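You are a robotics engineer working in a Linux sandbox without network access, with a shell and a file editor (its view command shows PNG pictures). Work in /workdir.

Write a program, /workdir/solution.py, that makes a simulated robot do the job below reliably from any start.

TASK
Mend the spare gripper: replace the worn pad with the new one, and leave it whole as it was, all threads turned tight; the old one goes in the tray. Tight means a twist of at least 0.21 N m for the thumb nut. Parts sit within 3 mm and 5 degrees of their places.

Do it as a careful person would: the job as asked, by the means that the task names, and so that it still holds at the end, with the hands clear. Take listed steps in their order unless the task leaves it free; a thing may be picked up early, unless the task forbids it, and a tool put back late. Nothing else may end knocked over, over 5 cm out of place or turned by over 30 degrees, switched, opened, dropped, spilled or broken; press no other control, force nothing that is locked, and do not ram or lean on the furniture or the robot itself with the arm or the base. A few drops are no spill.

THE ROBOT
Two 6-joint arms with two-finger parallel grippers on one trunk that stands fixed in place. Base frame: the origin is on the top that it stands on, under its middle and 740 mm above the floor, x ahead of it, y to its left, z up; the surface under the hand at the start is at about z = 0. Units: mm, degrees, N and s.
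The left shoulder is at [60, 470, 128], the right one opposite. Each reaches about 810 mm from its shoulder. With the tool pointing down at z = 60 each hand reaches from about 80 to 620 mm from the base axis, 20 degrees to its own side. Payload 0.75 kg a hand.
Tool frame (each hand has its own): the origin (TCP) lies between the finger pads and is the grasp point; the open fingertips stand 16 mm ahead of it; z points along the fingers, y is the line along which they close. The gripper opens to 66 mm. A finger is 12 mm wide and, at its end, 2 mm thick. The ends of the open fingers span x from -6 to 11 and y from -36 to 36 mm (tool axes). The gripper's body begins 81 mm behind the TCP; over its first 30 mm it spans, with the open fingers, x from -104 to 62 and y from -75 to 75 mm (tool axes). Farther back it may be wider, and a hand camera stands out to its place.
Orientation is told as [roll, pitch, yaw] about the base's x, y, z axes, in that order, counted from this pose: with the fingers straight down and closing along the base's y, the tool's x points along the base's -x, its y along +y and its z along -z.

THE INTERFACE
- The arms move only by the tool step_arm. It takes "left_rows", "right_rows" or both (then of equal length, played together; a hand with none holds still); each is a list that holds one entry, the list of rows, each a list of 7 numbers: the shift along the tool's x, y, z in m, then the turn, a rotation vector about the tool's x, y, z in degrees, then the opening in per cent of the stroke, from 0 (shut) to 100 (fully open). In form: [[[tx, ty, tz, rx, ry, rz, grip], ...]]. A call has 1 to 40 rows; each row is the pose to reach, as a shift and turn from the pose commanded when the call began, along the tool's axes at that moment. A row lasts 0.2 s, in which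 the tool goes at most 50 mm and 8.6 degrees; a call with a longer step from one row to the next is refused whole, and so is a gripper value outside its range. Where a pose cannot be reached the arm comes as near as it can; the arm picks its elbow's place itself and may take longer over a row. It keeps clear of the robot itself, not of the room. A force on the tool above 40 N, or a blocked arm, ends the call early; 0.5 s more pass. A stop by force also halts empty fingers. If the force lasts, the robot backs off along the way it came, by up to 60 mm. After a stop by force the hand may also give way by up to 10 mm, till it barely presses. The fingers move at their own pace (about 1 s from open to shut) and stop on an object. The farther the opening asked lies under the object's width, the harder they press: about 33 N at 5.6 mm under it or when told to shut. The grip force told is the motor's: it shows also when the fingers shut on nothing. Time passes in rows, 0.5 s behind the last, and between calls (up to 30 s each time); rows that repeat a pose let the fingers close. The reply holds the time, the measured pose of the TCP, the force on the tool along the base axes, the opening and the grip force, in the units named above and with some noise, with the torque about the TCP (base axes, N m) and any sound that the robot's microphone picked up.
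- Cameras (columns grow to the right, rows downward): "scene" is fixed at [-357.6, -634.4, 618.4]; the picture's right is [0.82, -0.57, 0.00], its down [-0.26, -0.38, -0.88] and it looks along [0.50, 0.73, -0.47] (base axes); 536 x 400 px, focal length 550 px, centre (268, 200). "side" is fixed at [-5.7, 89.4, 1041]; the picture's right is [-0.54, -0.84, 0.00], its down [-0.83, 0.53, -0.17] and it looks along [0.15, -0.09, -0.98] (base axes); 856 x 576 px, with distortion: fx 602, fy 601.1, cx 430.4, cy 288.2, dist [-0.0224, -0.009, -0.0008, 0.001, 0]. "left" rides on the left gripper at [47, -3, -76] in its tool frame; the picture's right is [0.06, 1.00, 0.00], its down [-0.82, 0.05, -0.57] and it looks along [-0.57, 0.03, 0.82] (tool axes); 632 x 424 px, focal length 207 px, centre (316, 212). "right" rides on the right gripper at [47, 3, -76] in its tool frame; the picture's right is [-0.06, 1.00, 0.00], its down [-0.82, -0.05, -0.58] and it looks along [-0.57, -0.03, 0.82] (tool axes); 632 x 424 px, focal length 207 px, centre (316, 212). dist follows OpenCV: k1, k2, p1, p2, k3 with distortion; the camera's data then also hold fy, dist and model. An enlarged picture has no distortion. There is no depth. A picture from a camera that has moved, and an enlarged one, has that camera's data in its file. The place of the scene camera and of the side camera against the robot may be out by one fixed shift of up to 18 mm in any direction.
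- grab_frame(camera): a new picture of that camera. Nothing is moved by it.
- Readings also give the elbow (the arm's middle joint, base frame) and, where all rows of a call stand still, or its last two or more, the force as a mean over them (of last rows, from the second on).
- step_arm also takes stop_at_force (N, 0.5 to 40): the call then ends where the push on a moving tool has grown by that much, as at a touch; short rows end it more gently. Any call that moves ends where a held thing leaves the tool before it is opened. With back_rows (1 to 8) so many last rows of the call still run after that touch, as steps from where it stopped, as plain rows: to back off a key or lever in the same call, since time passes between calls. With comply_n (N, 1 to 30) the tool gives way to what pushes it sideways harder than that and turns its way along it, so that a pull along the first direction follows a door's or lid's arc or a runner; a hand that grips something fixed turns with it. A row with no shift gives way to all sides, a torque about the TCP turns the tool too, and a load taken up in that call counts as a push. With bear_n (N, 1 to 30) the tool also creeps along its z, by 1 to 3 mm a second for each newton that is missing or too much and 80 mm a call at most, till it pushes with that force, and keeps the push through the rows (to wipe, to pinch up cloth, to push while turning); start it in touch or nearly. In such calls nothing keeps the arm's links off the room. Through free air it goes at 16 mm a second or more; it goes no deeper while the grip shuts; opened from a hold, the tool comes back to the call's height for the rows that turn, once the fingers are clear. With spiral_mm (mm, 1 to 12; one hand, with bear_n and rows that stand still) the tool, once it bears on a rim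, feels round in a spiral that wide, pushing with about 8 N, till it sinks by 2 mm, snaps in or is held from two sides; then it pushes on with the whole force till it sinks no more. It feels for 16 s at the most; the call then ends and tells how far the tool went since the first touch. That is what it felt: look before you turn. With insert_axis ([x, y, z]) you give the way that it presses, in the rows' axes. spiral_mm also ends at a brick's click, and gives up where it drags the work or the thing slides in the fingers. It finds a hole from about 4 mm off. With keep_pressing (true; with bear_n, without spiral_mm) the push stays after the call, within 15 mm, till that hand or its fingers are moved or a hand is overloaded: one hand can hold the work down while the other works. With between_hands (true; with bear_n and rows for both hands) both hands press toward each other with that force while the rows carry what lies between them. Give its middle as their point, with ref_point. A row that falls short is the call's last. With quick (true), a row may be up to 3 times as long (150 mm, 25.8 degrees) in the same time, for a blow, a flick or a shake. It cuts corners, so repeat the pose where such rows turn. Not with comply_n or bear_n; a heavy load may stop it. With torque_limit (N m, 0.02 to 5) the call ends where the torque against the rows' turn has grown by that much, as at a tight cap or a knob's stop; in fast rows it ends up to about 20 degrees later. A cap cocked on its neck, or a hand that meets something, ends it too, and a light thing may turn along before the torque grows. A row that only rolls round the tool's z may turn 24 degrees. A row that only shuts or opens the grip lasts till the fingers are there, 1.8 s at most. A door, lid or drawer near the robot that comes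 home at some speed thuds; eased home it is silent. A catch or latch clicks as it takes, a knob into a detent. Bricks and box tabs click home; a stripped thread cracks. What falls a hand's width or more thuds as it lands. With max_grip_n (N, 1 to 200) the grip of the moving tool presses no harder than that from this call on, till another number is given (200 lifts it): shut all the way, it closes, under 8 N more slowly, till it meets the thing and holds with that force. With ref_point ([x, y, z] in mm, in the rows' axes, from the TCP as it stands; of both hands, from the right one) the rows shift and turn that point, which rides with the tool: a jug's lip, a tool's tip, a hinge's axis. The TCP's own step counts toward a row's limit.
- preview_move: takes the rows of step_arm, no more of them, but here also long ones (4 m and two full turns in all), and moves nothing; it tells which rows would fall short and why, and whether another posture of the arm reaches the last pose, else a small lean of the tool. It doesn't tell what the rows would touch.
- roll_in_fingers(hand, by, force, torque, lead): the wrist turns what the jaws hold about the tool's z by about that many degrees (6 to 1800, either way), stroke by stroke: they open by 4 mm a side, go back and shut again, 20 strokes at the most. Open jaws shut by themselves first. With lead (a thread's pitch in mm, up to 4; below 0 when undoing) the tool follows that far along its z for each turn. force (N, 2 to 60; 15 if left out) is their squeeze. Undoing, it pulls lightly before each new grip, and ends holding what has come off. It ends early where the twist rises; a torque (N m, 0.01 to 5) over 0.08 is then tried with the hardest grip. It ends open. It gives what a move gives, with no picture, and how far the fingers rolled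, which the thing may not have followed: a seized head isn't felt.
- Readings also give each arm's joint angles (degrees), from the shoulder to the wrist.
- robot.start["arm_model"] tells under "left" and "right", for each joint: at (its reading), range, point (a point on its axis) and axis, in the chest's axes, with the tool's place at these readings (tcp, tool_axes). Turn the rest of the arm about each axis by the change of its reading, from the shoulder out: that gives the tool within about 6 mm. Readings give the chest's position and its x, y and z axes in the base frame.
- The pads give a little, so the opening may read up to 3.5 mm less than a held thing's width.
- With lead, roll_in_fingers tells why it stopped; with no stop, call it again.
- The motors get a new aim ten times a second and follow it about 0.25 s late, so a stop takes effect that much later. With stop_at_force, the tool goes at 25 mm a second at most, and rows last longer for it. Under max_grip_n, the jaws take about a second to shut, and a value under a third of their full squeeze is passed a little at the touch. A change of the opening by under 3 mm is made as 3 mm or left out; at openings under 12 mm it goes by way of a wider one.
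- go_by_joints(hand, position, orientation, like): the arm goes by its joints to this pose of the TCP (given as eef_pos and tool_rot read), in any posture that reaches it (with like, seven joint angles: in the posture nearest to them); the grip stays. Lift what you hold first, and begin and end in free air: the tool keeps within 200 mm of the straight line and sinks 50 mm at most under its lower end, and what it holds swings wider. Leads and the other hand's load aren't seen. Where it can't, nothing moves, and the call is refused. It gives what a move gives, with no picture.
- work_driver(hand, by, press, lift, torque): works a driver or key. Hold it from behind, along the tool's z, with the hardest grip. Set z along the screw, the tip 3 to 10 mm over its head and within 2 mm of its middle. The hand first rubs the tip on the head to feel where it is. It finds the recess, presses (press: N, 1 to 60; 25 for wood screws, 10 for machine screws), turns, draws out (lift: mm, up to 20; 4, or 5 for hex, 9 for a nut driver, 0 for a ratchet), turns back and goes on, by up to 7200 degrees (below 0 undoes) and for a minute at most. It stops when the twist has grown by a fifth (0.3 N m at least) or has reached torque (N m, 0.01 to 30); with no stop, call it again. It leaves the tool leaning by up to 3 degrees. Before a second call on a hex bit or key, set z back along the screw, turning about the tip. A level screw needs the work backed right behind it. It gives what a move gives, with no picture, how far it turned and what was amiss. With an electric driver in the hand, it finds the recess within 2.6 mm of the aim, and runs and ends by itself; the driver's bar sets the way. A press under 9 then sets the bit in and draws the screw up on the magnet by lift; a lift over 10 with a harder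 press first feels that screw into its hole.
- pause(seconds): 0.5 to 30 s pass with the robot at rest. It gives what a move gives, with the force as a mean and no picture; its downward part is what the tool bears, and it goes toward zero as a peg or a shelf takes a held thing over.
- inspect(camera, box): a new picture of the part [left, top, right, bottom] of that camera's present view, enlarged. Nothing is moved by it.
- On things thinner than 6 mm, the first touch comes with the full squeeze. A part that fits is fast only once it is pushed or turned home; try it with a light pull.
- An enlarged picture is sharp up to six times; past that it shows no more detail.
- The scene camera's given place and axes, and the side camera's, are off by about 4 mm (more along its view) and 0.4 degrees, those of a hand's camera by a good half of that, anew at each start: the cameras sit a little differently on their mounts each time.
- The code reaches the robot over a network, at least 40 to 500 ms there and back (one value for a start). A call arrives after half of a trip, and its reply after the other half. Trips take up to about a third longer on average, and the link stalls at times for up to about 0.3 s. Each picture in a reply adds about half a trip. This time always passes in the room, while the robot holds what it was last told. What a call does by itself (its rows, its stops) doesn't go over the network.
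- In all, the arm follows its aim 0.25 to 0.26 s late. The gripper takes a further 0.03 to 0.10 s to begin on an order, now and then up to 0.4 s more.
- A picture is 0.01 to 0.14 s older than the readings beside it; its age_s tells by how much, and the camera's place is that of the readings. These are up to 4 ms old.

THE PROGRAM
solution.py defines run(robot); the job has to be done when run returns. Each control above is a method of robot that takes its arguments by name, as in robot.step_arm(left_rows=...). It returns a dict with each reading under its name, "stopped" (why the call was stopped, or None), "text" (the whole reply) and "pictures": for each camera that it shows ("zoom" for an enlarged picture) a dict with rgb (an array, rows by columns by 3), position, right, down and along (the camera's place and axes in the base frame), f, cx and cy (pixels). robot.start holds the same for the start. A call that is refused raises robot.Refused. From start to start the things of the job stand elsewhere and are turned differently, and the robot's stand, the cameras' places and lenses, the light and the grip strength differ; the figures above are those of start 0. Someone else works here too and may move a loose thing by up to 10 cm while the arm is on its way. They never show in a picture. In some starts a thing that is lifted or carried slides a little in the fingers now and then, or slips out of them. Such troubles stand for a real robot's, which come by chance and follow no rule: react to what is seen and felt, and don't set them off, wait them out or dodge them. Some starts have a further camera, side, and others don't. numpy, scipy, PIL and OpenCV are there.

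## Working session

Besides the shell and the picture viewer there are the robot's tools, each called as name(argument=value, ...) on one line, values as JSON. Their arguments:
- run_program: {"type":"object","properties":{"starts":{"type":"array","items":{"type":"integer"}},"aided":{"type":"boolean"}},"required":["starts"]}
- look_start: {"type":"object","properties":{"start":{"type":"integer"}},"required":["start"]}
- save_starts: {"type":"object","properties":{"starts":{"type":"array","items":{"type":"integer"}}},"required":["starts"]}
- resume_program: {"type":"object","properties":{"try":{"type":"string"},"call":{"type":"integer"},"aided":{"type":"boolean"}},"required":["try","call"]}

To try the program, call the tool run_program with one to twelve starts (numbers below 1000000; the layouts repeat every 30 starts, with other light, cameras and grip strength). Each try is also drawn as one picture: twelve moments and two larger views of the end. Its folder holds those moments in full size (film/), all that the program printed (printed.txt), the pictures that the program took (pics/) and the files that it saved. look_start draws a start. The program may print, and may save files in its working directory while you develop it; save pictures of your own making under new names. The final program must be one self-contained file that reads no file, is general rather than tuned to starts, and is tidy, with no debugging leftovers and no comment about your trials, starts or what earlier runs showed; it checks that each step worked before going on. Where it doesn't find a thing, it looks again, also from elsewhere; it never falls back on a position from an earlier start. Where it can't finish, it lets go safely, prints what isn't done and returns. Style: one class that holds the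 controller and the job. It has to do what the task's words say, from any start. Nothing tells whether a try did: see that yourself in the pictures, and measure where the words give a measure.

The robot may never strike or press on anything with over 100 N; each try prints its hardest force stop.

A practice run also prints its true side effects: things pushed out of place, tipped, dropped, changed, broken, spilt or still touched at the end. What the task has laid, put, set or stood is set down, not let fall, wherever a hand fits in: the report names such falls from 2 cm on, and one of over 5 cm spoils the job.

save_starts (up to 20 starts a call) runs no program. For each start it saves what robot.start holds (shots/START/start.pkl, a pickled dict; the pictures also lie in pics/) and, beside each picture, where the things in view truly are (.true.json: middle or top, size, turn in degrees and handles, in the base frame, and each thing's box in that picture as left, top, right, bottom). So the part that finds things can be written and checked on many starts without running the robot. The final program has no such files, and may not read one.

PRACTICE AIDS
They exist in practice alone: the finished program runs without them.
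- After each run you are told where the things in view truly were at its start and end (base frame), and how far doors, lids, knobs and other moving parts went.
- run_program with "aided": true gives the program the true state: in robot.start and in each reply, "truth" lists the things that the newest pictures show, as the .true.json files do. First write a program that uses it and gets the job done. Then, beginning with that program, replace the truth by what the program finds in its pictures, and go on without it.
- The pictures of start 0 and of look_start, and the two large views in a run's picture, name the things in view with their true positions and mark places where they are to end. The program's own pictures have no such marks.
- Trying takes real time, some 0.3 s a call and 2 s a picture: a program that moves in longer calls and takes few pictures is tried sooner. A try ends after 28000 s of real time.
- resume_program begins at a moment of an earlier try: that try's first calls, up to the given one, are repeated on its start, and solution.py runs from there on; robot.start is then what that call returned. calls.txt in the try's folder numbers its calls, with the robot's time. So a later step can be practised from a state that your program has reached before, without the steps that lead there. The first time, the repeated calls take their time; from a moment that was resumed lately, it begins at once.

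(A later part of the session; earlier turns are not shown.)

```bash
cd /workdir && cat src/c_arm.py src/d_see.py
```

```text
# ---------------------------------------------------------------- the controller and the job

HANDS = ("left", "right")
JOINTS = [0, 1, 3, 4, 5, 6]
FRICTION = np.array([0.3, 0.5, 0.45, 0.1, 0.12, 0.35])    # about how far each joint stops short of its aim
ZERO_SPREAD = np.array([1.0, 1.5, 1.5, 2.5, 2.5, 2.5])    # about how far each joint's reading is off
ROW_LIMITS = (48, 8.3)                                    # the longest shift and turn in one row
SWEEP = 300                                               # the wrist's turn in one stroke
TWIST = 0.3                                               # N m beyond the wrist's friction; 0.21 count as tight
STANDOFF = 48                                             # from how far the hand looks before it grips
OUTLOOKS = {hand: [downward((x, side * y, z), side * yaw) for x, y, z, yaw in (
    (220, 340, 330, 0), (300, 180, 340, 0), (150, 190, 350, 0), (230, 130, 320, 0), (60, 260, 350, 0),
    (220, 130, 300, -90), (330, 330, 340, -90))] for hand, side in zip(HANDS, (1, -1))}


class Trouble(Exception):
    """A step did not work."""


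class Mender:
    def __init__(self, robot):
        self.robot, self.now = robot, dict(robot.start)
        self.chest = pose(self.now["chest position"], Rotation.from_matrix(self.now["chest axes"]).as_matrix().T)
        self.model = self.now["arm_model"]
        self.zero = {hand: np.zeros(6) for hand in HANDS}
        self.lead = {hand: np.array([-FRICTION, FRICTION]) for hand in HANDS}
        self.aim = {hand: self.angles(hand) for hand in HANDS}
        self.opening = {hand: STROKE for hand in HANDS}
        self.lens = self.now["pictures"]
        self.mount = {hand: inv(self.reading(hand)) @ camera_pose(self.lens[hand]) for hand in HANDS}
        self.gauged, self.sightings, self.vain = set(), [], []
        self.rig, self.main, self.leaflet, self.free = None, None, [], None
        self.on_rig, self.loose, self.held = ["worn pad", "keeper", "nut"], {}, {}
        self.active, self.sure, self.rise, self.tight = "right", True, 0.0, False

    def call(self, control, **arguments):
        try:
            reply = getattr(self.robot, control)(**arguments)
        except self.robot.Refused as refusal:
            raise Trouble(f"{control} was refused: {refusal}") from refusal
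        self.now.update(reply)
        return reply

    # ------------------------------------------------------------ kinematics

    def forward(self, hand, angles):
        """The tool's pose at joint angles, and its shift and turn for a degree of each joint."""
        model, T, hinges = self.model[hand], self.chest, []
        for j, angle in zip(JOINTS, angles):
            axis, point = np.divide(model["axis"][j], np.linalg.norm(model["axis"][j])), np.array(model["point"][j])
            hinges.append((T[:3, :3] @ axis, apply(T, point)))
            T = T @ twist(np.r_[0, 0, 0, axis * (angle - model["at"][j])], point)
        T = T @ pose(model["tcp"], Rotation.from_matrix(model["tool_axes"]).as_matrix().T)
        axes, points = np.array(hinges).transpose(1, 0, 2)
        return T, np.hstack([np.radians(np.cross(axes, T[:3, 3] - points)), axes]).T

    def solve(self, hand, goal, angles):
        """The joint angles near the given ones that put the tool at a pose, or None."""
        for _ in range(25):
            T, J = self.forward(hand, angles)
            miss = gap(goal, T)
            if np.abs(miss).max() < 2e-3:
                return angles
            step = np.linalg.lstsq(J, miss, rcond=None)[0]
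            angles = angles + step / max(1, np.abs(step).max() / 25)
        return None

    def in_range(self, hand, angles, margin=2.0):
        if angles is None:
            return False
        low, high = np.array(self.model[hand]["range"])[JOINTS].T
        read = angles - self.zero[hand]
        return bool(((read > low + margin) & (read < high - margin)).all())

    def reading(self, hand):
        turn = Rotation.from_euler("xyz", self.now[hand + "_tool_rot"], degrees=True).as_matrix()
        return pose(self.now[hand + "_eef_pos"], turn) @ DOWN

    def angles(self, hand):
        """The joint angles as read, to more digits than the reply gives."""
        rough = np.array(self.now[hand + "_joint angles"])[JOINTS]
        fine = self.solve(hand, self.reading(hand), rough)
        return rough if fine is None else fine

    def tool(self, hand):
        """The true pose of the tool."""
        return self.forward(hand, self.angles(hand) + self.zero[hand])[0]

    def path(self, hand, angles, goal, pace):
        """True joint angles along the straight way to a pose, at most pace mm apart; None if it is out of reach."""
        start = self.forward(hand, angles)[0]
        turn = goal[:3, :3] @ start[:3, :3].T
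        yaw = np.degrees(np.arctan2(turn[1, 0] - turn[0, 1], turn[0, 0] + turn[1, 1]))
        shift, lean = goal[:3, 3] - start[:3, 3], rotvec(level((0, 0, 0), -yaw)[:3, :3] @ turn)
        for yaw in (yaw, yaw - np.copysign(360, yaw)):
            count = int(1.5 * max(np.linalg.norm(shift) / pace, np.linalg.norm([*lean, yaw]) / 7.5)) + 1
            path = [angles]
            for t in eased(count)[1:]:
                T = level(start[:3, 3] + t * shift, t * yaw) @ pose(turn=t * lean) @ pose(turn=start[:3, :3])
                path.append(self.solve(hand, T, path[-1]))
                if not self.in_range(hand, path[-1], 0.5):
                    break
            else:
        return None

    # ------------------------------------------------------------ moving

    def play(self, hand, aims, **options):
        """Send joint aims as rows; returns why the call was stopped, or None."""
        aims = list(aims)
        while aims:
            aim, rows = self.aim[hand], []
            first = last = self.forward(hand, aim)[0]
            while aims and len(rows) < 40 and not (rows and np.linalg.norm(rows[-1][3:]) > 150):
                T = self.forward(hand, aims[0])[0]
                if (np.linalg.norm(gap(T, last).reshape(2, 3), axis=1) > ROW_LIMITS).any():
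                    aims.insert(0, (aim + aims[0]) / 2)
                else:
                    aim, last, step = aims.pop(0), T, inv(first) @ T
                    rows.append([*step[:3, 3] / 1000, *rotvec(step)])
            stopped = self.send(hand, rows, aim, **options)
            if stopped:
                return stopped
        return None

    def send(self, hand, rows, aim, **options):
        """Make one call of rows that ends at a joint aim, and check that what the hand held is still there."""
        rows = [[*map(float, row), 100 * self.opening[hand] / STROKE] for row in rows]
        stopped = self.call("step_arm", **{hand + "_rows": [rows]}, **options)["stopped"]
        self.active, self.aim[hand] = hand, aim
        if not stopped and np.linalg.norm(gap(self.forward(hand, aim)[0], self.reading(hand))[:3]) > 28:
            stopped = "it did not get where it was sent"
        if stopped or "bear_n" in options:
            self.take_up(hand)
        if hand in self.held and not self.holding(hand):
            raise Trouble(f"the {self.held.pop(hand)[0]} has slipped out of the fingers")
        return stopped

    def holding(self, hand):
        name, in_hand = self.held[hand]
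        return self.now[hand + "_opening"] > min(finger_gap(name, inv(in_hand)) - 6, 15)

    def take_up(self, hand):
        """Go on from where the robot's own routine or stop has left the arm."""
        self.aim[hand] = self.angles(hand)
        self.lead[hand] -= self.lead[hand].mean(axis=0)

    def follow(self, hand, path, **options):
        """Run through true joint angles, aiming beyond them by what each joint's friction takes."""
        back, ahead = self.lead[hand]
        ways = np.clip(np.diff(path, axis=0) * (len(path) - 1) / 0.05, -1, 1)
        for k in np.flatnonzero(~ways.any(axis=1)):
            ways[k] = ways[max(k - 1, 0)]
        aims = list(path[1:] - self.zero[hand] + (ahead + back) / 2 + ways * (ahead - back) / 2)
        return self.play(hand, aims + aims[-1:], **options), ways[-1]

    def run_free(self, hand, path):
        """Follow a path through free air, and learn from where the joints come to rest."""
        stopped, way = self.follow(hand, path)
        if stopped:
            raise Trouble(f"the {hand} arm was stopped: {stopped}")
        short = np.clip(path[-1] - self.zero[hand] - self.angles(hand), -0.5, 0.5)
        self.lead[hand] += short * abs(way) * (0.4 + 0.2 * np.array([-way, way]))

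    def way_to(self, hand, goal, pace):
        path = self.path(hand, self.angles(hand) + self.zero[hand], goal, pace)
        if path is None:
            raise Trouble(f"the {hand} hand cannot reach {goal[:3, 3].round()}")
        return path

    def move(self, hand, goal, pace=40.0):
        self.run_free(hand, self.way_to(hand, goal, pace))

    def settle(self, hand, goal, point=TIP, side=0.6, height=1.2, lean=0.9):
        """Bring a point of the tool close to its goal; the wrist, which sticks least, does the fine part."""
        for k in range(8):
            angles = self.angles(hand) + self.zero[hand]
            T, J = self.forward(hand, angles)
            J[:3] += np.radians(np.cross(J[3:].T, T[:3, :3] @ point)).T
            miss = gap(goal @ pose(point), T @ pose(point))
            if np.hypot(*miss[:2]) < side and abs(miss[2]) < height and np.abs(miss[3:]).max() < lean:
                return
            step = np.r_[0, 0, 0, np.linalg.solve(J[[0, 1, 5], 3:], miss[[0, 1, 5]])]
            rest = miss - J @ step
            if k < 6 and (abs(rest[2]) > height or np.abs(rest[3:]).max() > 0.9 * lean):
                step = np.linalg.solve(J, miss)
                step[:3] *= abs(step[:3]) > 0.12
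                step[3:] = np.linalg.solve(J[[0, 1, 5], 3:], (miss - J[:, :3] @ step[:3])[[0, 1, 5]])
            step[3:] *= abs(step[3:]) > (0.18 * side, 0.18 * side, 0.4 * lean)
            # A joint cannot make a very small step, so the wrist first goes a little the other way.
            run_up = np.r_[0, 0, 0, -np.sign(step[3:]) * np.maximum(0.6 - abs(step[3:]), 0)] * (abs(step) < 0.35)
            self.run_free(hand, angles + np.array([0 * step] + [run_up] * 2 * int(run_up.any()) + [step]))

    def bearing(self, hand):
        """The upward force on the tool."""
        return self.now[hand + "_wrist_force"][2]

    def down(self, hand):
        """Straight down, in the tool's axes."""
        return (-self.tool(hand)[2, :3]).tolist()

    def sink(self, hand, floor, force):
        """Let the shoulder alone lower the tool, which keeps it on its line, to a height or until it bears a force."""
        angles = self.angles(hand)
        drop = -1 / self.forward(hand, angles + self.zero[hand])[1][2, 1]
        aim = angles + self.lead[hand].mean(axis=0)
        aim[1] = self.aim[hand][1] + np.clip((aim[1] - self.aim[hand][1]) * np.sign(drop), 0, None) * np.sign(drop)
        for _ in range(int(max(self.tool(hand)[2, 3] - floor, 0) / 1.3) + 6):
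            if self.tool(hand)[2, 3] < floor or self.bearing(hand) > force:
                break
            aim = aim + 1.3 * drop * np.eye(6)[1]
            if self.play(hand, [aim], stop_at_force=15):
                break

    def lower(self, hand, goal, force):
        """Go straight down to just above a pose, and on until the tool bears a force."""
        if not self.follow(hand, self.way_to(hand, raised(goal, 2), 4), stop_at_force=15)[0]:
            self.sink(hand, goal[2, 3] - 10, force)

    def roll(self, hand, by, step=24, **options):
        """Turn the tool about its own axis, clockwise as seen from above."""
        count = max(int(np.ceil(abs(by) / step)), 1)
        aim = self.aim[hand] + np.r_[np.zeros(5), by * self.roll_sign(hand)]
        return self.send(hand, [[0, 0, 0, 0, 0, by * k / count] for k in range(1, count + 1)], aim, **options)

    def roll_sign(self, hand):
        return np.sign(np.dot(self.model[hand]["axis"][6], self.model[hand]["tool_axes"][2]))

    def set_fingers(self, hand, opening, **options):
        self.opening[hand] = opening
        self.play(hand, [self.aim[hand]] * 2, **options)
        return self.now[hand + "_opening"]

    # ------------------------------------------------------------ looking

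    def hand_view(self, hand, picture):
        """A hand camera's picture as a view, with the camera at its true pose."""
        fingers = finger_shape(self.now[hand + "_opening"])
        return self.posed(dict(picture, hand=hand, angles=self.angles(hand), fingers=fingers))

    def posed(self, view):
        tool = self.forward(view["hand"], view["angles"] + self.zero[view["hand"]])[0]
        return dict(view, tool=tool, pose=tool @ self.mount[view["hand"]], mask=moved(view["fingers"], tool))

    def look(self, hand):
        return self.hand_view(hand, self.call("grab_frame", camera=hand)["pictures"][hand])

    def zoom(self, hand, solids, margin=10.0):
        """An enlarged view of solids, with a margin in mm around them."""
        view = dict(self.lens[hand], pose=self.tool(hand) @ self.mount[hand])
        corners = np.vstack([s["corners"] for s in solids])
        pixels, size = project(view, corners), np.array(view["rgb"].shape[1::-1])
        depth = max(apply(inv(view["pose"]), corners)[:, 2].mean(), 50)
        half = size / 2 * np.clip(((np.ptp(pixels, axis=0) + 2 * margin * view["f"] / depth) / size).max(), 1 / 6, 1)
        middle = np.clip((pixels.min(axis=0) + pixels.max(axis=0)) / 2, half, size - half)
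        frame = [int(round(edge)) for edge in (*(middle - half), *(middle + half))]
        return self.hand_view(hand, self.call("inspect", camera=hand, box=frame)["pictures"]["zoom"])

    def gauge_camera(self, hand):
        """Find where the camera really sits on the hand, from the open fingertips."""
        tips = fingertip_shape(self.now[hand + "_opening"])
        view = dict(self.zoom(hand, moved(tips, self.tool(hand))), mask=[])
        guesses = [pose(depth * view["pose"][:3, 2]) @ view["tool"] for depth in (0, -4, 4, -8, 8)]
        tool, share = max((fit([view], tips, guess, TABLE, np.repeat([3, 0.35], 3), TIP, 7) for guess in guesses),
                          key=lambda fitted: fitted[1])
        if share > 0.85:
            self.mount[hand] = inv(tool) @ view["pose"]
            self.gauged.add(hand)

    def gauge_joints(self, view, rig):
        """Find by how much the joints' readings are off, from this and all earlier sightings of the spare gripper."""
        def unpack(x):
            return dict(zip(HANDS, x[:12].reshape(2, 6))), level((*x[12:14], 0), x[14])

        def misses(x):
            zero, frame = unpack(x)
            seen = [gap(self.forward(hand, angles + zero[hand])[0] @ T @ pose(JAW_MIDDLE), frame @ pose(JAW_MIDDLE))
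                    / np.repeat([1, 0.25], 3) / (0.3 + np.linalg.norm(apply(T, JAW_MIDDLE)) / 150)
                    for hand, angles, T in self.sightings]
            return np.concatenate([*seen, x[:6] / ZERO_SPREAD, x[6:12] / ZERO_SPREAD])

        self.sightings.append((view["hand"], view["angles"], inv(view["tool"]) @ rig))
        first = np.r_[self.zero["left"], self.zero["right"], rig[:2, 3], yaw_of(rig)]
        self.zero, self.rig = unpack(least_squares(misses, first, loss="soft_l1", f_scale=2.0).x)

    def find_rig(self, view):
        """The spare gripper's pose in a wide view, told by its two brass nuts and its one orange pad; or None."""
        nuts = [place for place, _ in patches(view, colour_mask(view, "brass"), TABLE, 112, *PARTS["nut"]["area"])]
        orange, best = colour_mask(view, "orange"), (0.6, None)
        for worn, sound in itertools.permutations(nuts, 2):
            way = sound - worn
            yaw = np.degrees(np.arctan2(-way[0], way[1]))
            guess = level((*(worn + sound)[:2] / 2, 0), yaw) @ pose((0, -SPAN / 2, 0))
            pads = [silhouette(view, moved(seated(["new pad"]), T)) for T in (guess, guess @ OTHER_JAW)]
            worn_share, sound_share = ((orange & pad).sum() / max(pad.sum(), 1) for pad in pads)
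            if abs(np.linalg.norm(way) - SPAN) < 35 and sound_share > worn_share + 0.2:
                rig, share = fit([view], rig_shape(self.on_rig), guess, TABLE, np.repeat([15, 3], 3),
                                 (0, SPAN / 2, 110), 12)
                best = max(best, (share, rig), key=lambda found: found[0])
        return best[1]

    def sight_rig(self, hand, doubt=1.0):
        """The spare gripper's pose as this hand sees it now, with the wide and the close view that show it."""
        shape, others = rig_shape(self.on_rig), TABLE + self.leaflet + self.loose_shapes()
        for doubt in (doubt, 4.0):
            views = [self.with_load(self.look(hand))]
            rig, share = fit(views, shape, self.rig, others, doubt * np.repeat([4, 1], 3), JAW_MIDDLE, 6 * doubt)
            if share > 0.6:
                views.append(self.with_load(self.zoom(hand, moved(JAW + seated(("nut", "new pad")), rig), 15)))
                rig, share = fit(views, shape, rig, others, np.repeat([2, 0.7], 3), JAW_MIDDLE, 2)
                if share > 0.6:
                    self.review(views[0])
                    return rig, views
        raise Trouble("the spare gripper is not to be seen")

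    def with_load(self, view):
        """The view with what the hand holds counted as standing in front of the lens."""
        if view["hand"] not in self.held:
            return view
        name, in_hand = self.held[view["hand"]]
        return dict(view, mask=view["mask"] + moved(PARTS[name]["shape"], view["tool"] @ in_hand))

    def traces(self, view, name, share=1.0):
        """Where at least a share of a thing may show in a wide view, by its colour, as (place, patch)."""
        part, known = PARTS[name], self.obstacles(name)
        colours = ("brown", "orange", "brass") if name == "worn pad" else (part["colour"],)
        alike = [s for s in known if s["paint"] in map(PAINT.get, colours)]
        taken = cv2.dilate(silhouette(view, alike + view["mask"]).astype(np.uint8), np.ones((5, 5), np.uint8)) > 0
        ground = TABLE + [s for s in known if s["paint"] != PAINT["unknown"] and name != "tray"]
        found = patches(view, colour_mask(view, part["colour"]) & ~taken, ground, part["middle"][2],
                        share * part["area"][0], part["area"][1])
        return [(place, patch) for place, patch in found
                if clearance(np.linspace(view["pose"][:3, 3], place, 30), ROBOT + self.leaflet) > 0]

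    def find(self, view, name):
        """The likeliest rough poses of a thing that rests on the table, from a wide view, best first."""
        found, rig = [], moved(rig_shape(self.on_rig), self.rig)
        for (_, patch), rest in itertools.product(self.traces(view, name), PARTS[name]["rests"]):
            turns = [resting(name, rest, yaw=yaw) for yaw in range(0, 360, 15)]
            matches = ranked(match_patch(view, name, patch, turns, self.obstacles(name)))
            opposite = [m for m in matches if "pad" in name and np.linalg.norm(gap(m[1], matches[0][1])[3:]) > 100]
            found += [(score - 0.04 * any(rest), T) for score, T in matches[:1] + opposite[:1]
                      if clearance(middle_of(name, T)[None] * (1, 1, 0) + (0, 0, 5), rig) > 4]
        return [T for score, T in ranked(found) if score > 0.6][:6]

    def refine(self, views, name, guess, lean):
        """Fit a loose thing to close views; returns how well it shows there (0 to 1), and its pose."""
        stand = level(middle_of(name, guess))
        T, share = fit(views, moved(PARTS[name]["shape"], inv(stand) @ guess), stand, TABLE + self.obstacles(name),
                       (6, 6, 4, lean, lean, 10), (0, 0, 0), 7, slack=1.0 * (len(views) > 1))
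        T = right_way(views, name, T @ inv(stand) @ guess)
        return share * np.mean([self.covers(view, name, T) for view in views]), T

    def sight(self, hand, name):
        """See from where the hand is how a loose thing lies now; tells whether it was found."""
        wide, known, shape = self.with_load(self.look(hand)), self.loose.pop(name), PARTS[name]["shape"]
        guesses = [(T, 0.3, 1.0) for T in self.find(wide, name)]
        if name != "tray" and self.showing(wide, name, known, PARTS[name]["colour"]) > 0.5:
            near = [g for g in guesses if np.linalg.norm(middle_of(name, g[0]) - middle_of(name, known)) < 40]
            guesses = [(known, 1.0, 1.1)] + near
        if guesses:
            view, found = self.with_load(self.zoom(hand, moved(shape, guesses[0][0]), 14)), []
            for guess, lean, trust in guesses:
                score, T = self.refine([view], name, guess, lean)
                afloat = points_on(moved(shape, T))[:, 2].min() - points_on(moved(shape, guess))[:, 2].min()
                found.append((score * trust * np.exp(-(afloat / 7) ** 2), T))
            score, T = ranked(found)[0]
            if score > 0.45:
                self.loose[name] = T
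        return name in self.loose

    def locate(self, hand, name, place):
        """Look from three sides how a part lies at a place, on whatever it may be; tells whether it is there."""
        eyes, seen = [], []
        for T in self.viewpoints(hand, place):
            eye = (T @ self.mount[hand])[:3, 3]
            if len(seen) < 3 and len(eyes) < len(seen) + 2 and all(
                    np.linalg.norm(eye - other) > 70 for other in eyes) and self.go_to(hand, T):
                eyes.append(eye)
                view = self.look(hand)
                near = [trace for trace in self.traces(view, name, 0.25) if np.linalg.norm(trace[0] - place) < 70]
                for spot, patch in near[:1]:
                    seen.append((view, patch, self.zoom(hand, [dict(corners=spot + [[-25], [25]])], 20)))
        score, T = self.make_out(name, *zip(*seen)) if len(seen) > 1 else (0, None)
        if score > 0.4:
            self.loose[name] = T
        return name in self.loose

    def make_out(self, name, views, masks, close):
        """The pose of a part that wide views show as patches, fitted to close views, and how well it shows there."""
        found = [(0, T) for T in tumbled(name, crossing(views, map(centroid, masks)))]
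        for view, patch in zip(views, masks):
            matches = match_patch(view, name, patch, [T for _, T in found], self.obstacles(name))
            found = ranked((a + b, T) for (a, _), (b, T) in zip(found, matches))[:len(found) // 3 + 30]
        guesses = [(T, 0.3, 1.0) for T in self.find(views[-1], name)]
        seat = self.rig @ pose(PARTS[name]["seat"])
        if np.linalg.norm(middle_of(name, seat) - middle_of(name, found[0][1])) < 25:
            guesses.append((raised(seat, THREAD * (name == "nut")), 0.3, 1.0))
        for _, T in found:
            if len(guesses) < 24 and all(np.linalg.norm(gap(T, other)[3:]) > 30
                                         for other, lean, _ in guesses if lean > 1):
                guesses.append((T, 10, 0.9))
        fits, around = [], TABLE + self.obstacles(name)
        for guess, lean, trust in guesses:
            score, T = self.refine(close, name, self.refine(close, name, guess, lean)[1], lean)
            afloat = clearance(points_on(moved(PARTS[name]["shape"], T)), around)
            fits.append((score * trust * (0.7 + 0.3 * np.exp(-(afloat / 4) ** 2)), T))
            if len(fits) > 7 and ranked(fits)[0][0] > 0.75:
                break
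        return ranked(fits)[0]

    def note(self, name, views):
        """Remember a thing's place on the table from the nearest view that shows it; tells whether one did."""
        found = [(-np.linalg.norm(view["pose"][:3, 3] - T[:3, 3]), T) for view in views
                 for T in self.find(view, name)[:1]]
        if found:
            self.loose[name] = ranked(found)[0][1]
        return bool(found)

    def showing(self, view, name, T, colour):
        """How much of a thing's silhouette at a pose has a colour (0 to 1); 0.5 if the view cannot tell."""
        hiding = view["mask"] + above(self.obstacles(name), middle_of(name, T)[2])
        shown = silhouette(view, moved(PARTS[name]["shape"], T)) & ~silhouette(view, hiding)
        return colour_mask(view, colour)[shown].mean() if shown.sum() > 200 else 0.5

    def review(self, view):
        """Catch up with loose things that a wide view shows to have moved."""
        for name, T in list(self.loose.items()):
            if self.showing(view, name, T, "table") > 0.7:
                del self.loose[name]
                self.note(name, [view])

    def at_seat(self, view, rig, name):
        """Whether a view shows a part at its seat on the jaw."""
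        part, seat = PARTS[name], rig @ pose(PARTS[name]["seat"])
        others = TABLE + moved(rig_shape([other for other in self.on_rig if other != name]), rig)
        T, share = fit([view], part["shape"], seat, others, (1, 1, 3, 1.5, 1.5, 1.5), (0, 0, 0), 3)
        return share > 0.55 and np.abs(gap(T, seat)).max() < 2.5

    def covers(self, view, name, T):
        """How well a part at a pose accounts for its colour in the picture (0 to 1)."""
        shown, known = silhouette(view, moved(PARTS[name]["shape"], T)), self.obstacles(name)
        coloured = colour_mask(view, PARTS[name]["colour"])
        near = cv2.dilate(shown.astype(np.uint8), np.ones((41, 41), np.uint8)) > 0
        alike = silhouette(view, [s for s in known if s["paint"] == PAINT[PARTS[name]["colour"]]])
        hidden = silhouette(view, view["mask"] + above(known, middle_of(name, T)[2]))
        free = near & (shown | ~alike) & (coloured | ~hidden)
        return overlap(shown & free, coloured & free)

    def sight_held(self, hand):
        """Measure how the part sits in the fingers, where it may have slid down; tells whether that worked."""
        name, in_hand = self.held[hand]
        shape, pinched, best = PARTS[name]["shape"], np.abs(in_hand[1, :3]) > 0.7, (0.6, None)
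        view = self.zoom(hand, moved(shape, self.tool(hand) @ in_hand), 13)
        spread = np.r_[np.where(pinched, 0.6, 3), np.where(pinched, 5, 1.5)]
        for doubt, slide in itertools.product((1, 3), (0, 4, 8, 12, 16, -4, -8)):
            T, share = fit([view], shape, raised(view["tool"] @ in_hand, -slide), TABLE + self.obstacles(),
                           spread * doubt, apply(inv(in_hand), TIP), 3 * doubt)
            best = max(best, (share, T), key=lambda fitted: fitted[0])
            if best[0] > (0.9 if doubt == 1 else 0.75):
                break
        self.sure = best[1] is not None
        if self.sure:
            self.held[hand] = name, inv(view["tool"]) @ right_way([view], name, best[1])
        return self.sure

    def find_leaflet(self, views):
        """The leaflet's board, from where its white meets the table."""
        white = np.any([on_ground(view, colour_mask(view, "white"), GROUND) for view in views], axis=0)
        white &= (GROUND[:, 0] > self.rig[0, 3] + 55) & (GROUND[:, 0] < 620)
        white = white.reshape(GROUND_SHAPE).astype(np.uint8)
        white = cv2.morphologyEx(white, cv2.MORPH_OPEN, np.ones((2, 2), np.uint8))
        points, best = GROUND[white.ravel() > 0], (12, [])
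        for yaw in range(-40, 41, 2) if len(points) else ():
            ahead, aside = apply(level((0, 0, 0), -yaw), points).T[:2]
            foot = np.sort(ahead)[min(3, len(ahead) - 1)]
            edge = aside[ahead < foot + 20]
            edge = max((edge[(edge >= end) & (edge < end + 430)] for end in edge), key=len)
            board = level((0, 0, 0), yaw) @ pose((foot - 8, (edge.min() + edge.max()) / 2, 0))
            best = max(best, (len(edge), moved(LEAFLET, board)), key=lambda found: found[0])
        return best[1]

    def loose_shapes(self, *but):
        return [s for name, T in self.loose.items() if name not in but
                for s in moved(TRAY_WALLS if name == "tray" else PARTS[name]["shape"], T)]

    def obstacles(self, *but):
        """All that stands on the table, except the named parts."""
        on_rig = [name for name in self.on_rig if name not in but]
        return ROBOT + self.leaflet + moved(rig_shape(on_rig), self.rig) + self.loose_shapes(*but)
```

```bash
cd /workdir && cat src/e_plan.py
```

```text
    # ------------------------------------------------------------ planning

    def shoulder(self, hand):
        return apply(self.chest, self.model[hand]["point"][1])

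    def nearest(self, place):
        return min(HANDS, key=lambda hand: np.linalg.norm(place - self.shoulder(hand)))

    def outward(self, hand, T):
        """The level direction from the shoulder to a pose."""
        way = (T[:3, 3] - self.shoulder(hand)) * (1, 1, 0)
        return way / np.linalg.norm(way)

    def posture(self, hand, goal):
        """The true joint angles for a pose, if it leaves some joint range to spare and the arm clear of the trunk."""
        wrist = goal @ pose((0, 0, -200))
        if clearance(np.linspace(self.shoulder(hand), wrist[:3, 3], 30) * (1, 1, 0) + (0, 0, 300), ROBOT[2:3]) < 55:
            return None
        way = self.outward(hand, wrist)
        angles = np.array([np.degrees(np.arctan2(way[1], way[0])) * self.model[hand]["axis"][0][2], 10, 90, 0, 80, 0])
        T, J = self.forward(hand, angles)
        angles[5] = (yaw_of(goal) - yaw_of(T)) * np.sign(J[5, 5])
        angles = self.solve(hand, goal, angles)
        if angles is None:
            return None
        angles[5] = (angles[5] + 180) % 360 - 180
        return angles if angles[2] > 20 and angles[4] > 15 and self.in_range(hand, angles, 4.0) else None

    def reaches(self, hand, goal):
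        return self.posture(hand, goal) is not None

    def swing(self, hand, angles, goal, pace):
        """True joint angles to a pose with every joint turning evenly, at most pace mm apart; or None."""
        end = self.posture(hand, goal)
        if end is None:
            return None
        speeds = np.array([self.forward(hand, q)[1] @ (end - angles) for q in np.linspace(angles, end, 9)])
        count = int(1.5 * (np.linalg.norm(speeds.reshape(-1, 2, 3), axis=2) / (pace, 7.5)).max()) + 1
        return angles + np.outer(eased(count), end - angles)

    def aloft(self, hand, T, height):
        """The pose straight above T at a height, leaning outward as far as the arm's reach asks; or None."""
        T = at_height(T, max(height, T[2, 3]))
        axis = np.cross(self.outward(hand, T), (0, 0, 1))
        poses = (twist(np.r_[0, 0, 0, axis * lean], apply(T, TIP)) @ T for lean in range(0, 41, 5))
        return next((T for T in poses if self.reaches(hand, T)), None)

    def bulk(self, hand):
        """Points on the hand and on what it holds, in the tool frame."""
        points = hand_points(max(self.now[hand + "_opening"], self.opening[hand]))
        if hand in self.held:
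            name, in_hand = self.held[hand]
            points = np.vstack([points, *(s["samples"][::8] for s in moved(PARTS[name]["shape"], in_hand))])
        return points

    def over(self, hand, place, yaw, height):
        """The pose that looks down on a place from a height, if the hand has room there; or None."""
        T = self.aloft(hand, downward(place * (1, 1, 0), yaw), height)
        return T if T is not None and clearance(apply(T, self.bulk(hand)), self.obstacles()) > 20 else None

    def viewpoints(self, hand, place):
        """Tool poses that give the hand's camera a clear sight of a place, best first."""
        found, around, shifts = [], place + 22 * np.vstack([np.eye(3)[:2], -np.eye(3)[:2]]), range(-120, 121, 30)
        for turn, x, y in itertools.product((0, 180, 90, -90), shifts, shifts):
            T = self.over(hand, place + (x, y, 0), yaw_of(self.tool(hand)) + turn, max(place[2] + 95, 160))
            if T is not None:
                view = dict(self.lens[hand], pose=T @ self.mount[hand])
                pixels, depths = project(view, around), apply(inv(view["pose"]), around)[:, 2]
                inside = (pixels > 25).all() and (pixels < np.subtract(view["rgb"].shape[1::-1], 25)).all()
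                hidden = cast(view, pixels, moved(finger_shape(STROKE), T) + self.obstacles())[0] < depths - 25
                if inside and hidden.sum() < 3:
                    away = np.linalg.norm((view["pose"][:3, 3] - place)[:2])
                    found.append((-abs(away - 55) - 40 * hidden.sum() - 30 * (turn != 0), T))
        return [T for _, T in ranked(found)]

    def route(self, hand, goal):
        """Send the other hand out of the way, and plan a path to a pose that keeps clear of everything known."""
        other = HANDS[hand == "left"]
        if goal is not OUTLOOKS[hand][0] and np.linalg.norm(gap(OUTLOOKS[other][0], self.tool(other))[:3]) > 60:
            self.go_home(other)
        angles, here = self.angles(hand) + self.zero[hand], self.tool(hand)
        points, solids = self.bulk(hand), [LOW_THINGS] + (ROBOT if self.rig is None else self.obstacles())
        margins = [min(15, *(clearance(apply(T, points), [s]) - 3 for T in (here, goal))) for s in solids]
        routes = [[(self.path, goal)]]
        for height, detour, across in itertools.product((130, 190, 230, 290, 340), (0, 1), (self.path, self.swing)):
            front = pose((210, (here[1, 3] + goal[1, 3]) / 2, height), goal[:3, :3])
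            stops = [(self.path, here)] + [(across, front)] * detour + [(across, goal)]
            routes.append([(way, self.aloft(hand, T, height)) for way, T in stops] + [(self.path, goal)])
        for route in routes:
            path = [angles]
            for way, stop in route:
                leg = None if stop is None else way(hand, path[-1], stop, 25 if hand in self.held else 40)
                if leg is None:
                    break
                swept = np.vstack([apply(self.forward(hand, q)[0], points) for q in (*leg, *(leg[1:] + leg[:-1]) / 2)])
                if any(clearance(swept, [s]) < margin for s, margin in zip(solids, margins)):
                    break
                path += list(leg[1:]) if np.abs(leg[-1] - leg[0]).max() > 0.05 else []
            else:
        return None

    def travel(self, hand, goal):
        path = self.route(hand, goal)
        if path is None:
            raise Trouble(f"the {hand} hand has no clear way to {goal[:3, 3].round()}")
        if len(path) > 1:
            self.run_free(hand, path)

    def room(self, hand, name, T, hold, least, solids, spare=16):
        """How many mm more than least the open hand keeps from solids as it comes to grip a part at T; or 0."""
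        goal, opening = T @ hold, finger_gap(name, hold) + spare
        if np.linalg.norm(goal[:3, 3] - self.shoulder(hand)) > 780 or not clears_table(goal, opening):
            return 0
        if self.in_vain(hand, goal):
            return 0
        points = hand_points(opening)
        room = clearance(apply(goal, np.vstack([points, points - (0, 0, STANDOFF)])), solids) - least
        return room if room > 0 and all(self.reaches(hand, raised(goal, z)) for z in (0, 40)) else 0

    @contextmanager
    def attempt(self, hand, goal):
        """Remember a tool pose if the enclosed moves to it fail, so that another one is chosen next time."""
        try:
            yield
        except Trouble:
            self.vain.append((hand, goal))
            raise

    def in_vain(self, hand, goal):
        return any(hand == other and np.linalg.norm(gap(goal, T)) < 20 for other, T in self.vain)

    def widest(self, name, goal, *openings):
        """The first of some openings that leaves the hand at a pose clear of all but a part; else the last."""
        solids = self.obstacles(name)
        return next((wide for wide in openings if clearance(apply(goal, hand_points(wide)), solids) > 2), openings[-1])

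    def holds(self, name, T):
        """The grasps of a part at T that have the fingers level with each other, as (awkwardness, grasp)."""
        spin = np.degrees(np.arctan2(T[2, 1], T[2, 0])) if name == "nut" and abs(T[2, 2]) < 0.98 else 0
        found = []
        for yaw, tilt in itertools.product(PARTS[name]["yaws"], range(-180, 180, 15)):
            hold = grasp(name, yaw + spin, tilt)
            goal, lean = T @ hold, 180 - tilt_of(T @ hold)
            if abs(goal[2, 1]) < 0.3 and lean < 53:
                points = hand_points(finger_gap(name, hold) + 16)
                lowest = apply(goal, points[points[:, 2] > 0])[:, 2].min()
                hold = inv(T) @ raised(goal, np.clip(3 - lowest, 0, 4))
                if clearance(apply(hold, points), PARTS[name]["shape"]) > 1.5:
                    found.append((0.2 * lean + 0.2 * (40 - finger_gap(name, hold)) + 0.5 * (yaw != 90), hold))
        return sorted(found, key=lambda entry: entry[0])

    def grips(self, name, T, least, spare=16):
        """The ways to pick up a part at T, best first, as (hand, grasp)."""
        found, solids = [], self.obstacles(name)
        for hand, (awkward, hold) in itertools.product(HANDS, self.holds(name, T)):
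            room = self.room(hand, name, T, hold, least, solids, spare)
            if room:
                away = self.off_stand(hand, T @ hold)
                found.append((min(room, 10) - awkward + 3 * (away < 25) - away / 500, hand, hold))
        return [(hand, hold) for _, hand, hold in ranked(found)]

    def off_stand(self, hand, goal):
        """How far, in mm and degrees together, the hand is from where it looks before it goes to a pose."""
        return np.linalg.norm(gap(goal @ pose((0, 0, -STANDOFF)), self.tool(hand)))

    def suits(self, hand, name, hold):
        """Whether a part can be put where it belongs with this hand and grasp."""
        if name == "worn pad":
            return "tray" not in self.loose or self.tray_place(hand, hold) is not None
        if name == "nut":
            off_axis = np.hypot(*apply(inv(hold), PARTS[name]["grip"])[:2])
            return hand == self.main and tilt_of(hold) > 175 and off_axis < 2.8
        seat = self.rig @ pose(PARTS[name]["seat"])
        return self.room(hand, name, seat, hold, 0.5, self.obstacles(name)) > 0

    def tray_place(self, hand, hold):
        """The worn pad's pose in the middle of the tray, with the fingers opening along its length; or None."""
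        tray, solids = self.loose["tray"], self.obstacles("worn pad")
        for rest in sorted(PAD["rests"], key=lambda rest: (pose(turn=rest) @ hold)[2, 2]):
            for yaw in (90, -90, 0, 180):
                yaw += yaw_of(tray) - yaw_of(pose(turn=rest) @ hold)
                T = resting("worn pad", rest, tray[:3, 3] + (0, 0, 4), yaw)
                if self.room(hand, "worn pad", T, hold, 4, solids):
                    return T
        return None

    def spots(self, name, radius):
        """Places on the table that were seen to be bare all round."""
        disc = cv2.getStructuringElement(cv2.MORPH_ELLIPSE, (2 * (radius // 10) + 1,) * 2)
        bare = cv2.erode(self.free.reshape(GROUND_SHAPE).astype(np.uint8), disc, borderValue=0).ravel() > 0
        solids = self.obstacles(name)
        return [p for p in GROUND[bare & (GROUND[:, 0] % 20 == 0) & (GROUND[:, 1] % 20 == 0)]
                if clearance(p[None] + (0, 0, 5), solids) > radius]

    def stances(self, name, hold):
        """The ways in which a grasp can set a part on the table, as (cost, rest it comes to, turn when let go)."""
        found, spins = [], np.array([90, -90]) - yaw_of(hold) if name == "nut" else [0]
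        for rest, off, spin in itertools.product(PARTS[name]["rests"], (0, 10, -10, 20, -20), spins):
            rest = pose(turn=rest) @ level((0, 0, 0), spin)
            turn = rest @ pose(turn=off * hold[:3, 1])
            goal = resting(name, turn[:3, :3], (0, 0, 2)) @ hold
            if abs(goal[2, 1]) < 0.2 and clears_table(goal, finger_gap(name, hold) + 16):
                found.append((round(tilt_of(rest)) + abs(off), rest[:3, :3], turn[:3, :3]))
        return sorted(found, key=lambda stance: stance[0])

    def worker(self, name):
        """The hand that is nearest to where a part belongs."""
        return self.nearest(self.loose["tray"][:3, 3]) if name == "worn pad" and "tray" in self.loose else self.main

    def onward(self, name, rest):
        """A few grasps that can take a part from a rest to its place, or at least to a more upright rest."""
        holds = (hold for _, hold in self.holds(name, resting(name, rest)) if self.suits(self.worker(name), name, hold)
                 or any(cost < tilt_of(rest) - 15 for cost, *_ in self.stances(name, hold)))
        return list(itertools.islice(holds, 6))

    def placing(self, hand, name, hold, rest, turn):
        """Where a grasp can set a part down in a stance so that the work can go on from there; or None."""
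        solids, wish, wanted = self.obstacles(name), apply(self.rig, (-110, -90, 0)), self.onward(name, rest)
        for radius, least in ((50, 25), (40, 12), (30, 5)):
            spots = [p for p in self.spots(name, radius) if np.linalg.norm(p - self.shoulder(hand)) < 660]
            for spot in sorted(spots, key=lambda p: np.linalg.norm(p - wish))[:60]:
                for yaw in np.array([90, 0, -90, 180, 45, -45, 135, -135]) - yaw_of(turn @ hold[:3, :3]):
                    T, later = resting(name, turn, spot, yaw), resting(name, rest, spot, yaw)
                    if self.room(hand, name, raised(T, 2), hold, least, solids) and (not wanted or any(
                            self.room(self.worker(name), name, later, other, least, solids) for other in wanted)):
                        return T
        return None

    def dragging(self, name, T):
        """How shut fingers on top of a part can draw it into the open, as (hand, their pose on it, its new pose)."""
        solids, shape, top = self.obstacles(name), moved(PARTS[name]["shape"], T), middle_of(name, T)
        roof = shape[0]["planes"][shape[0]["planes"][:, 2] > 0.01]
        top[2] = (-(roof[:, :2] @ top[:2] + roof[:, 3]) / roof[:, 2]).min()
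        points, shifts = points_on(shape), [apply(level((0, 0, 0), yaw), (length, 0, 0))
                                            for yaw in range(0, 360, 15) for length in (35, 70)]
        least = min(clearance(points, solids), 4) - 2
        shifts = [shift for shift in shifts if top[0] + shift[0] > 0
                  and clearance(np.vstack([points + t * shift for t in (0.15, 0.4, 0.7, 1)]), solids) > least]
        goals = ranked((-abs(lean) - self.off_stand(hand, goal) / 10, hand, goal) for hand in HANDS
                       for lean in (0, 15, -15, 30, -30, 45) for yaw in range(0, 360, 30)
                       for goal in [level(top, yaw) @ pose(turn=(0, 180 + lean, 0)) @ pose(-TIP)])
        for shift in sorted(shifts, key=lambda shift: -clearance(top[None] + shift, solids)):
            for _, hand, goal in goals:
                stops = (goal @ pose((0, 0, -STANDOFF)), goal, pose(shift / 2) @ goal, pose(shift) @ goal)
                if all(clears_table(at, 0) and clearance(apply(at, hand_points(0)), solids) > 4
                       and self.reaches(hand, at) for at in stops) and not self.in_vain(hand, goal):
                    return hand, inv(T) @ goal, pose(shift) @ T
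        return None

    def next_move(self, name):
        """How to go on with a loose part: whether to grip or drag it, the hand, its pose on the part, and where to.

        A part that is gripped has no such place if the grasp suits the place where it belongs.
        """
        T = self.loose[name]
        for least, spare in ((4, 16), (1.5, 8), (-3, 8)):
            drag = self.dragging(name, T) if least < 0 else None
            if drag is not None:
                return False, *drag
            grips = self.grips(name, T, least, spare)
            for hand, hold in grips:
                if self.suits(hand, name, hold):
                    return True, hand, hold, None
            options = [(*stance, hand, hold) for hand, hold in grips for stance in self.stances(name, hold)]
            for _, rest, turn, hand, hold in sorted(options, key=lambda option: option[0])[:12]:
                place = self.placing(hand, name, hold, rest, turn)
                if place is not None:
                    return True, hand, hold, place
        del self.loose[name]
        self.vain = []
        raise Trouble(f"the {name} lies where neither hand can take it")
```

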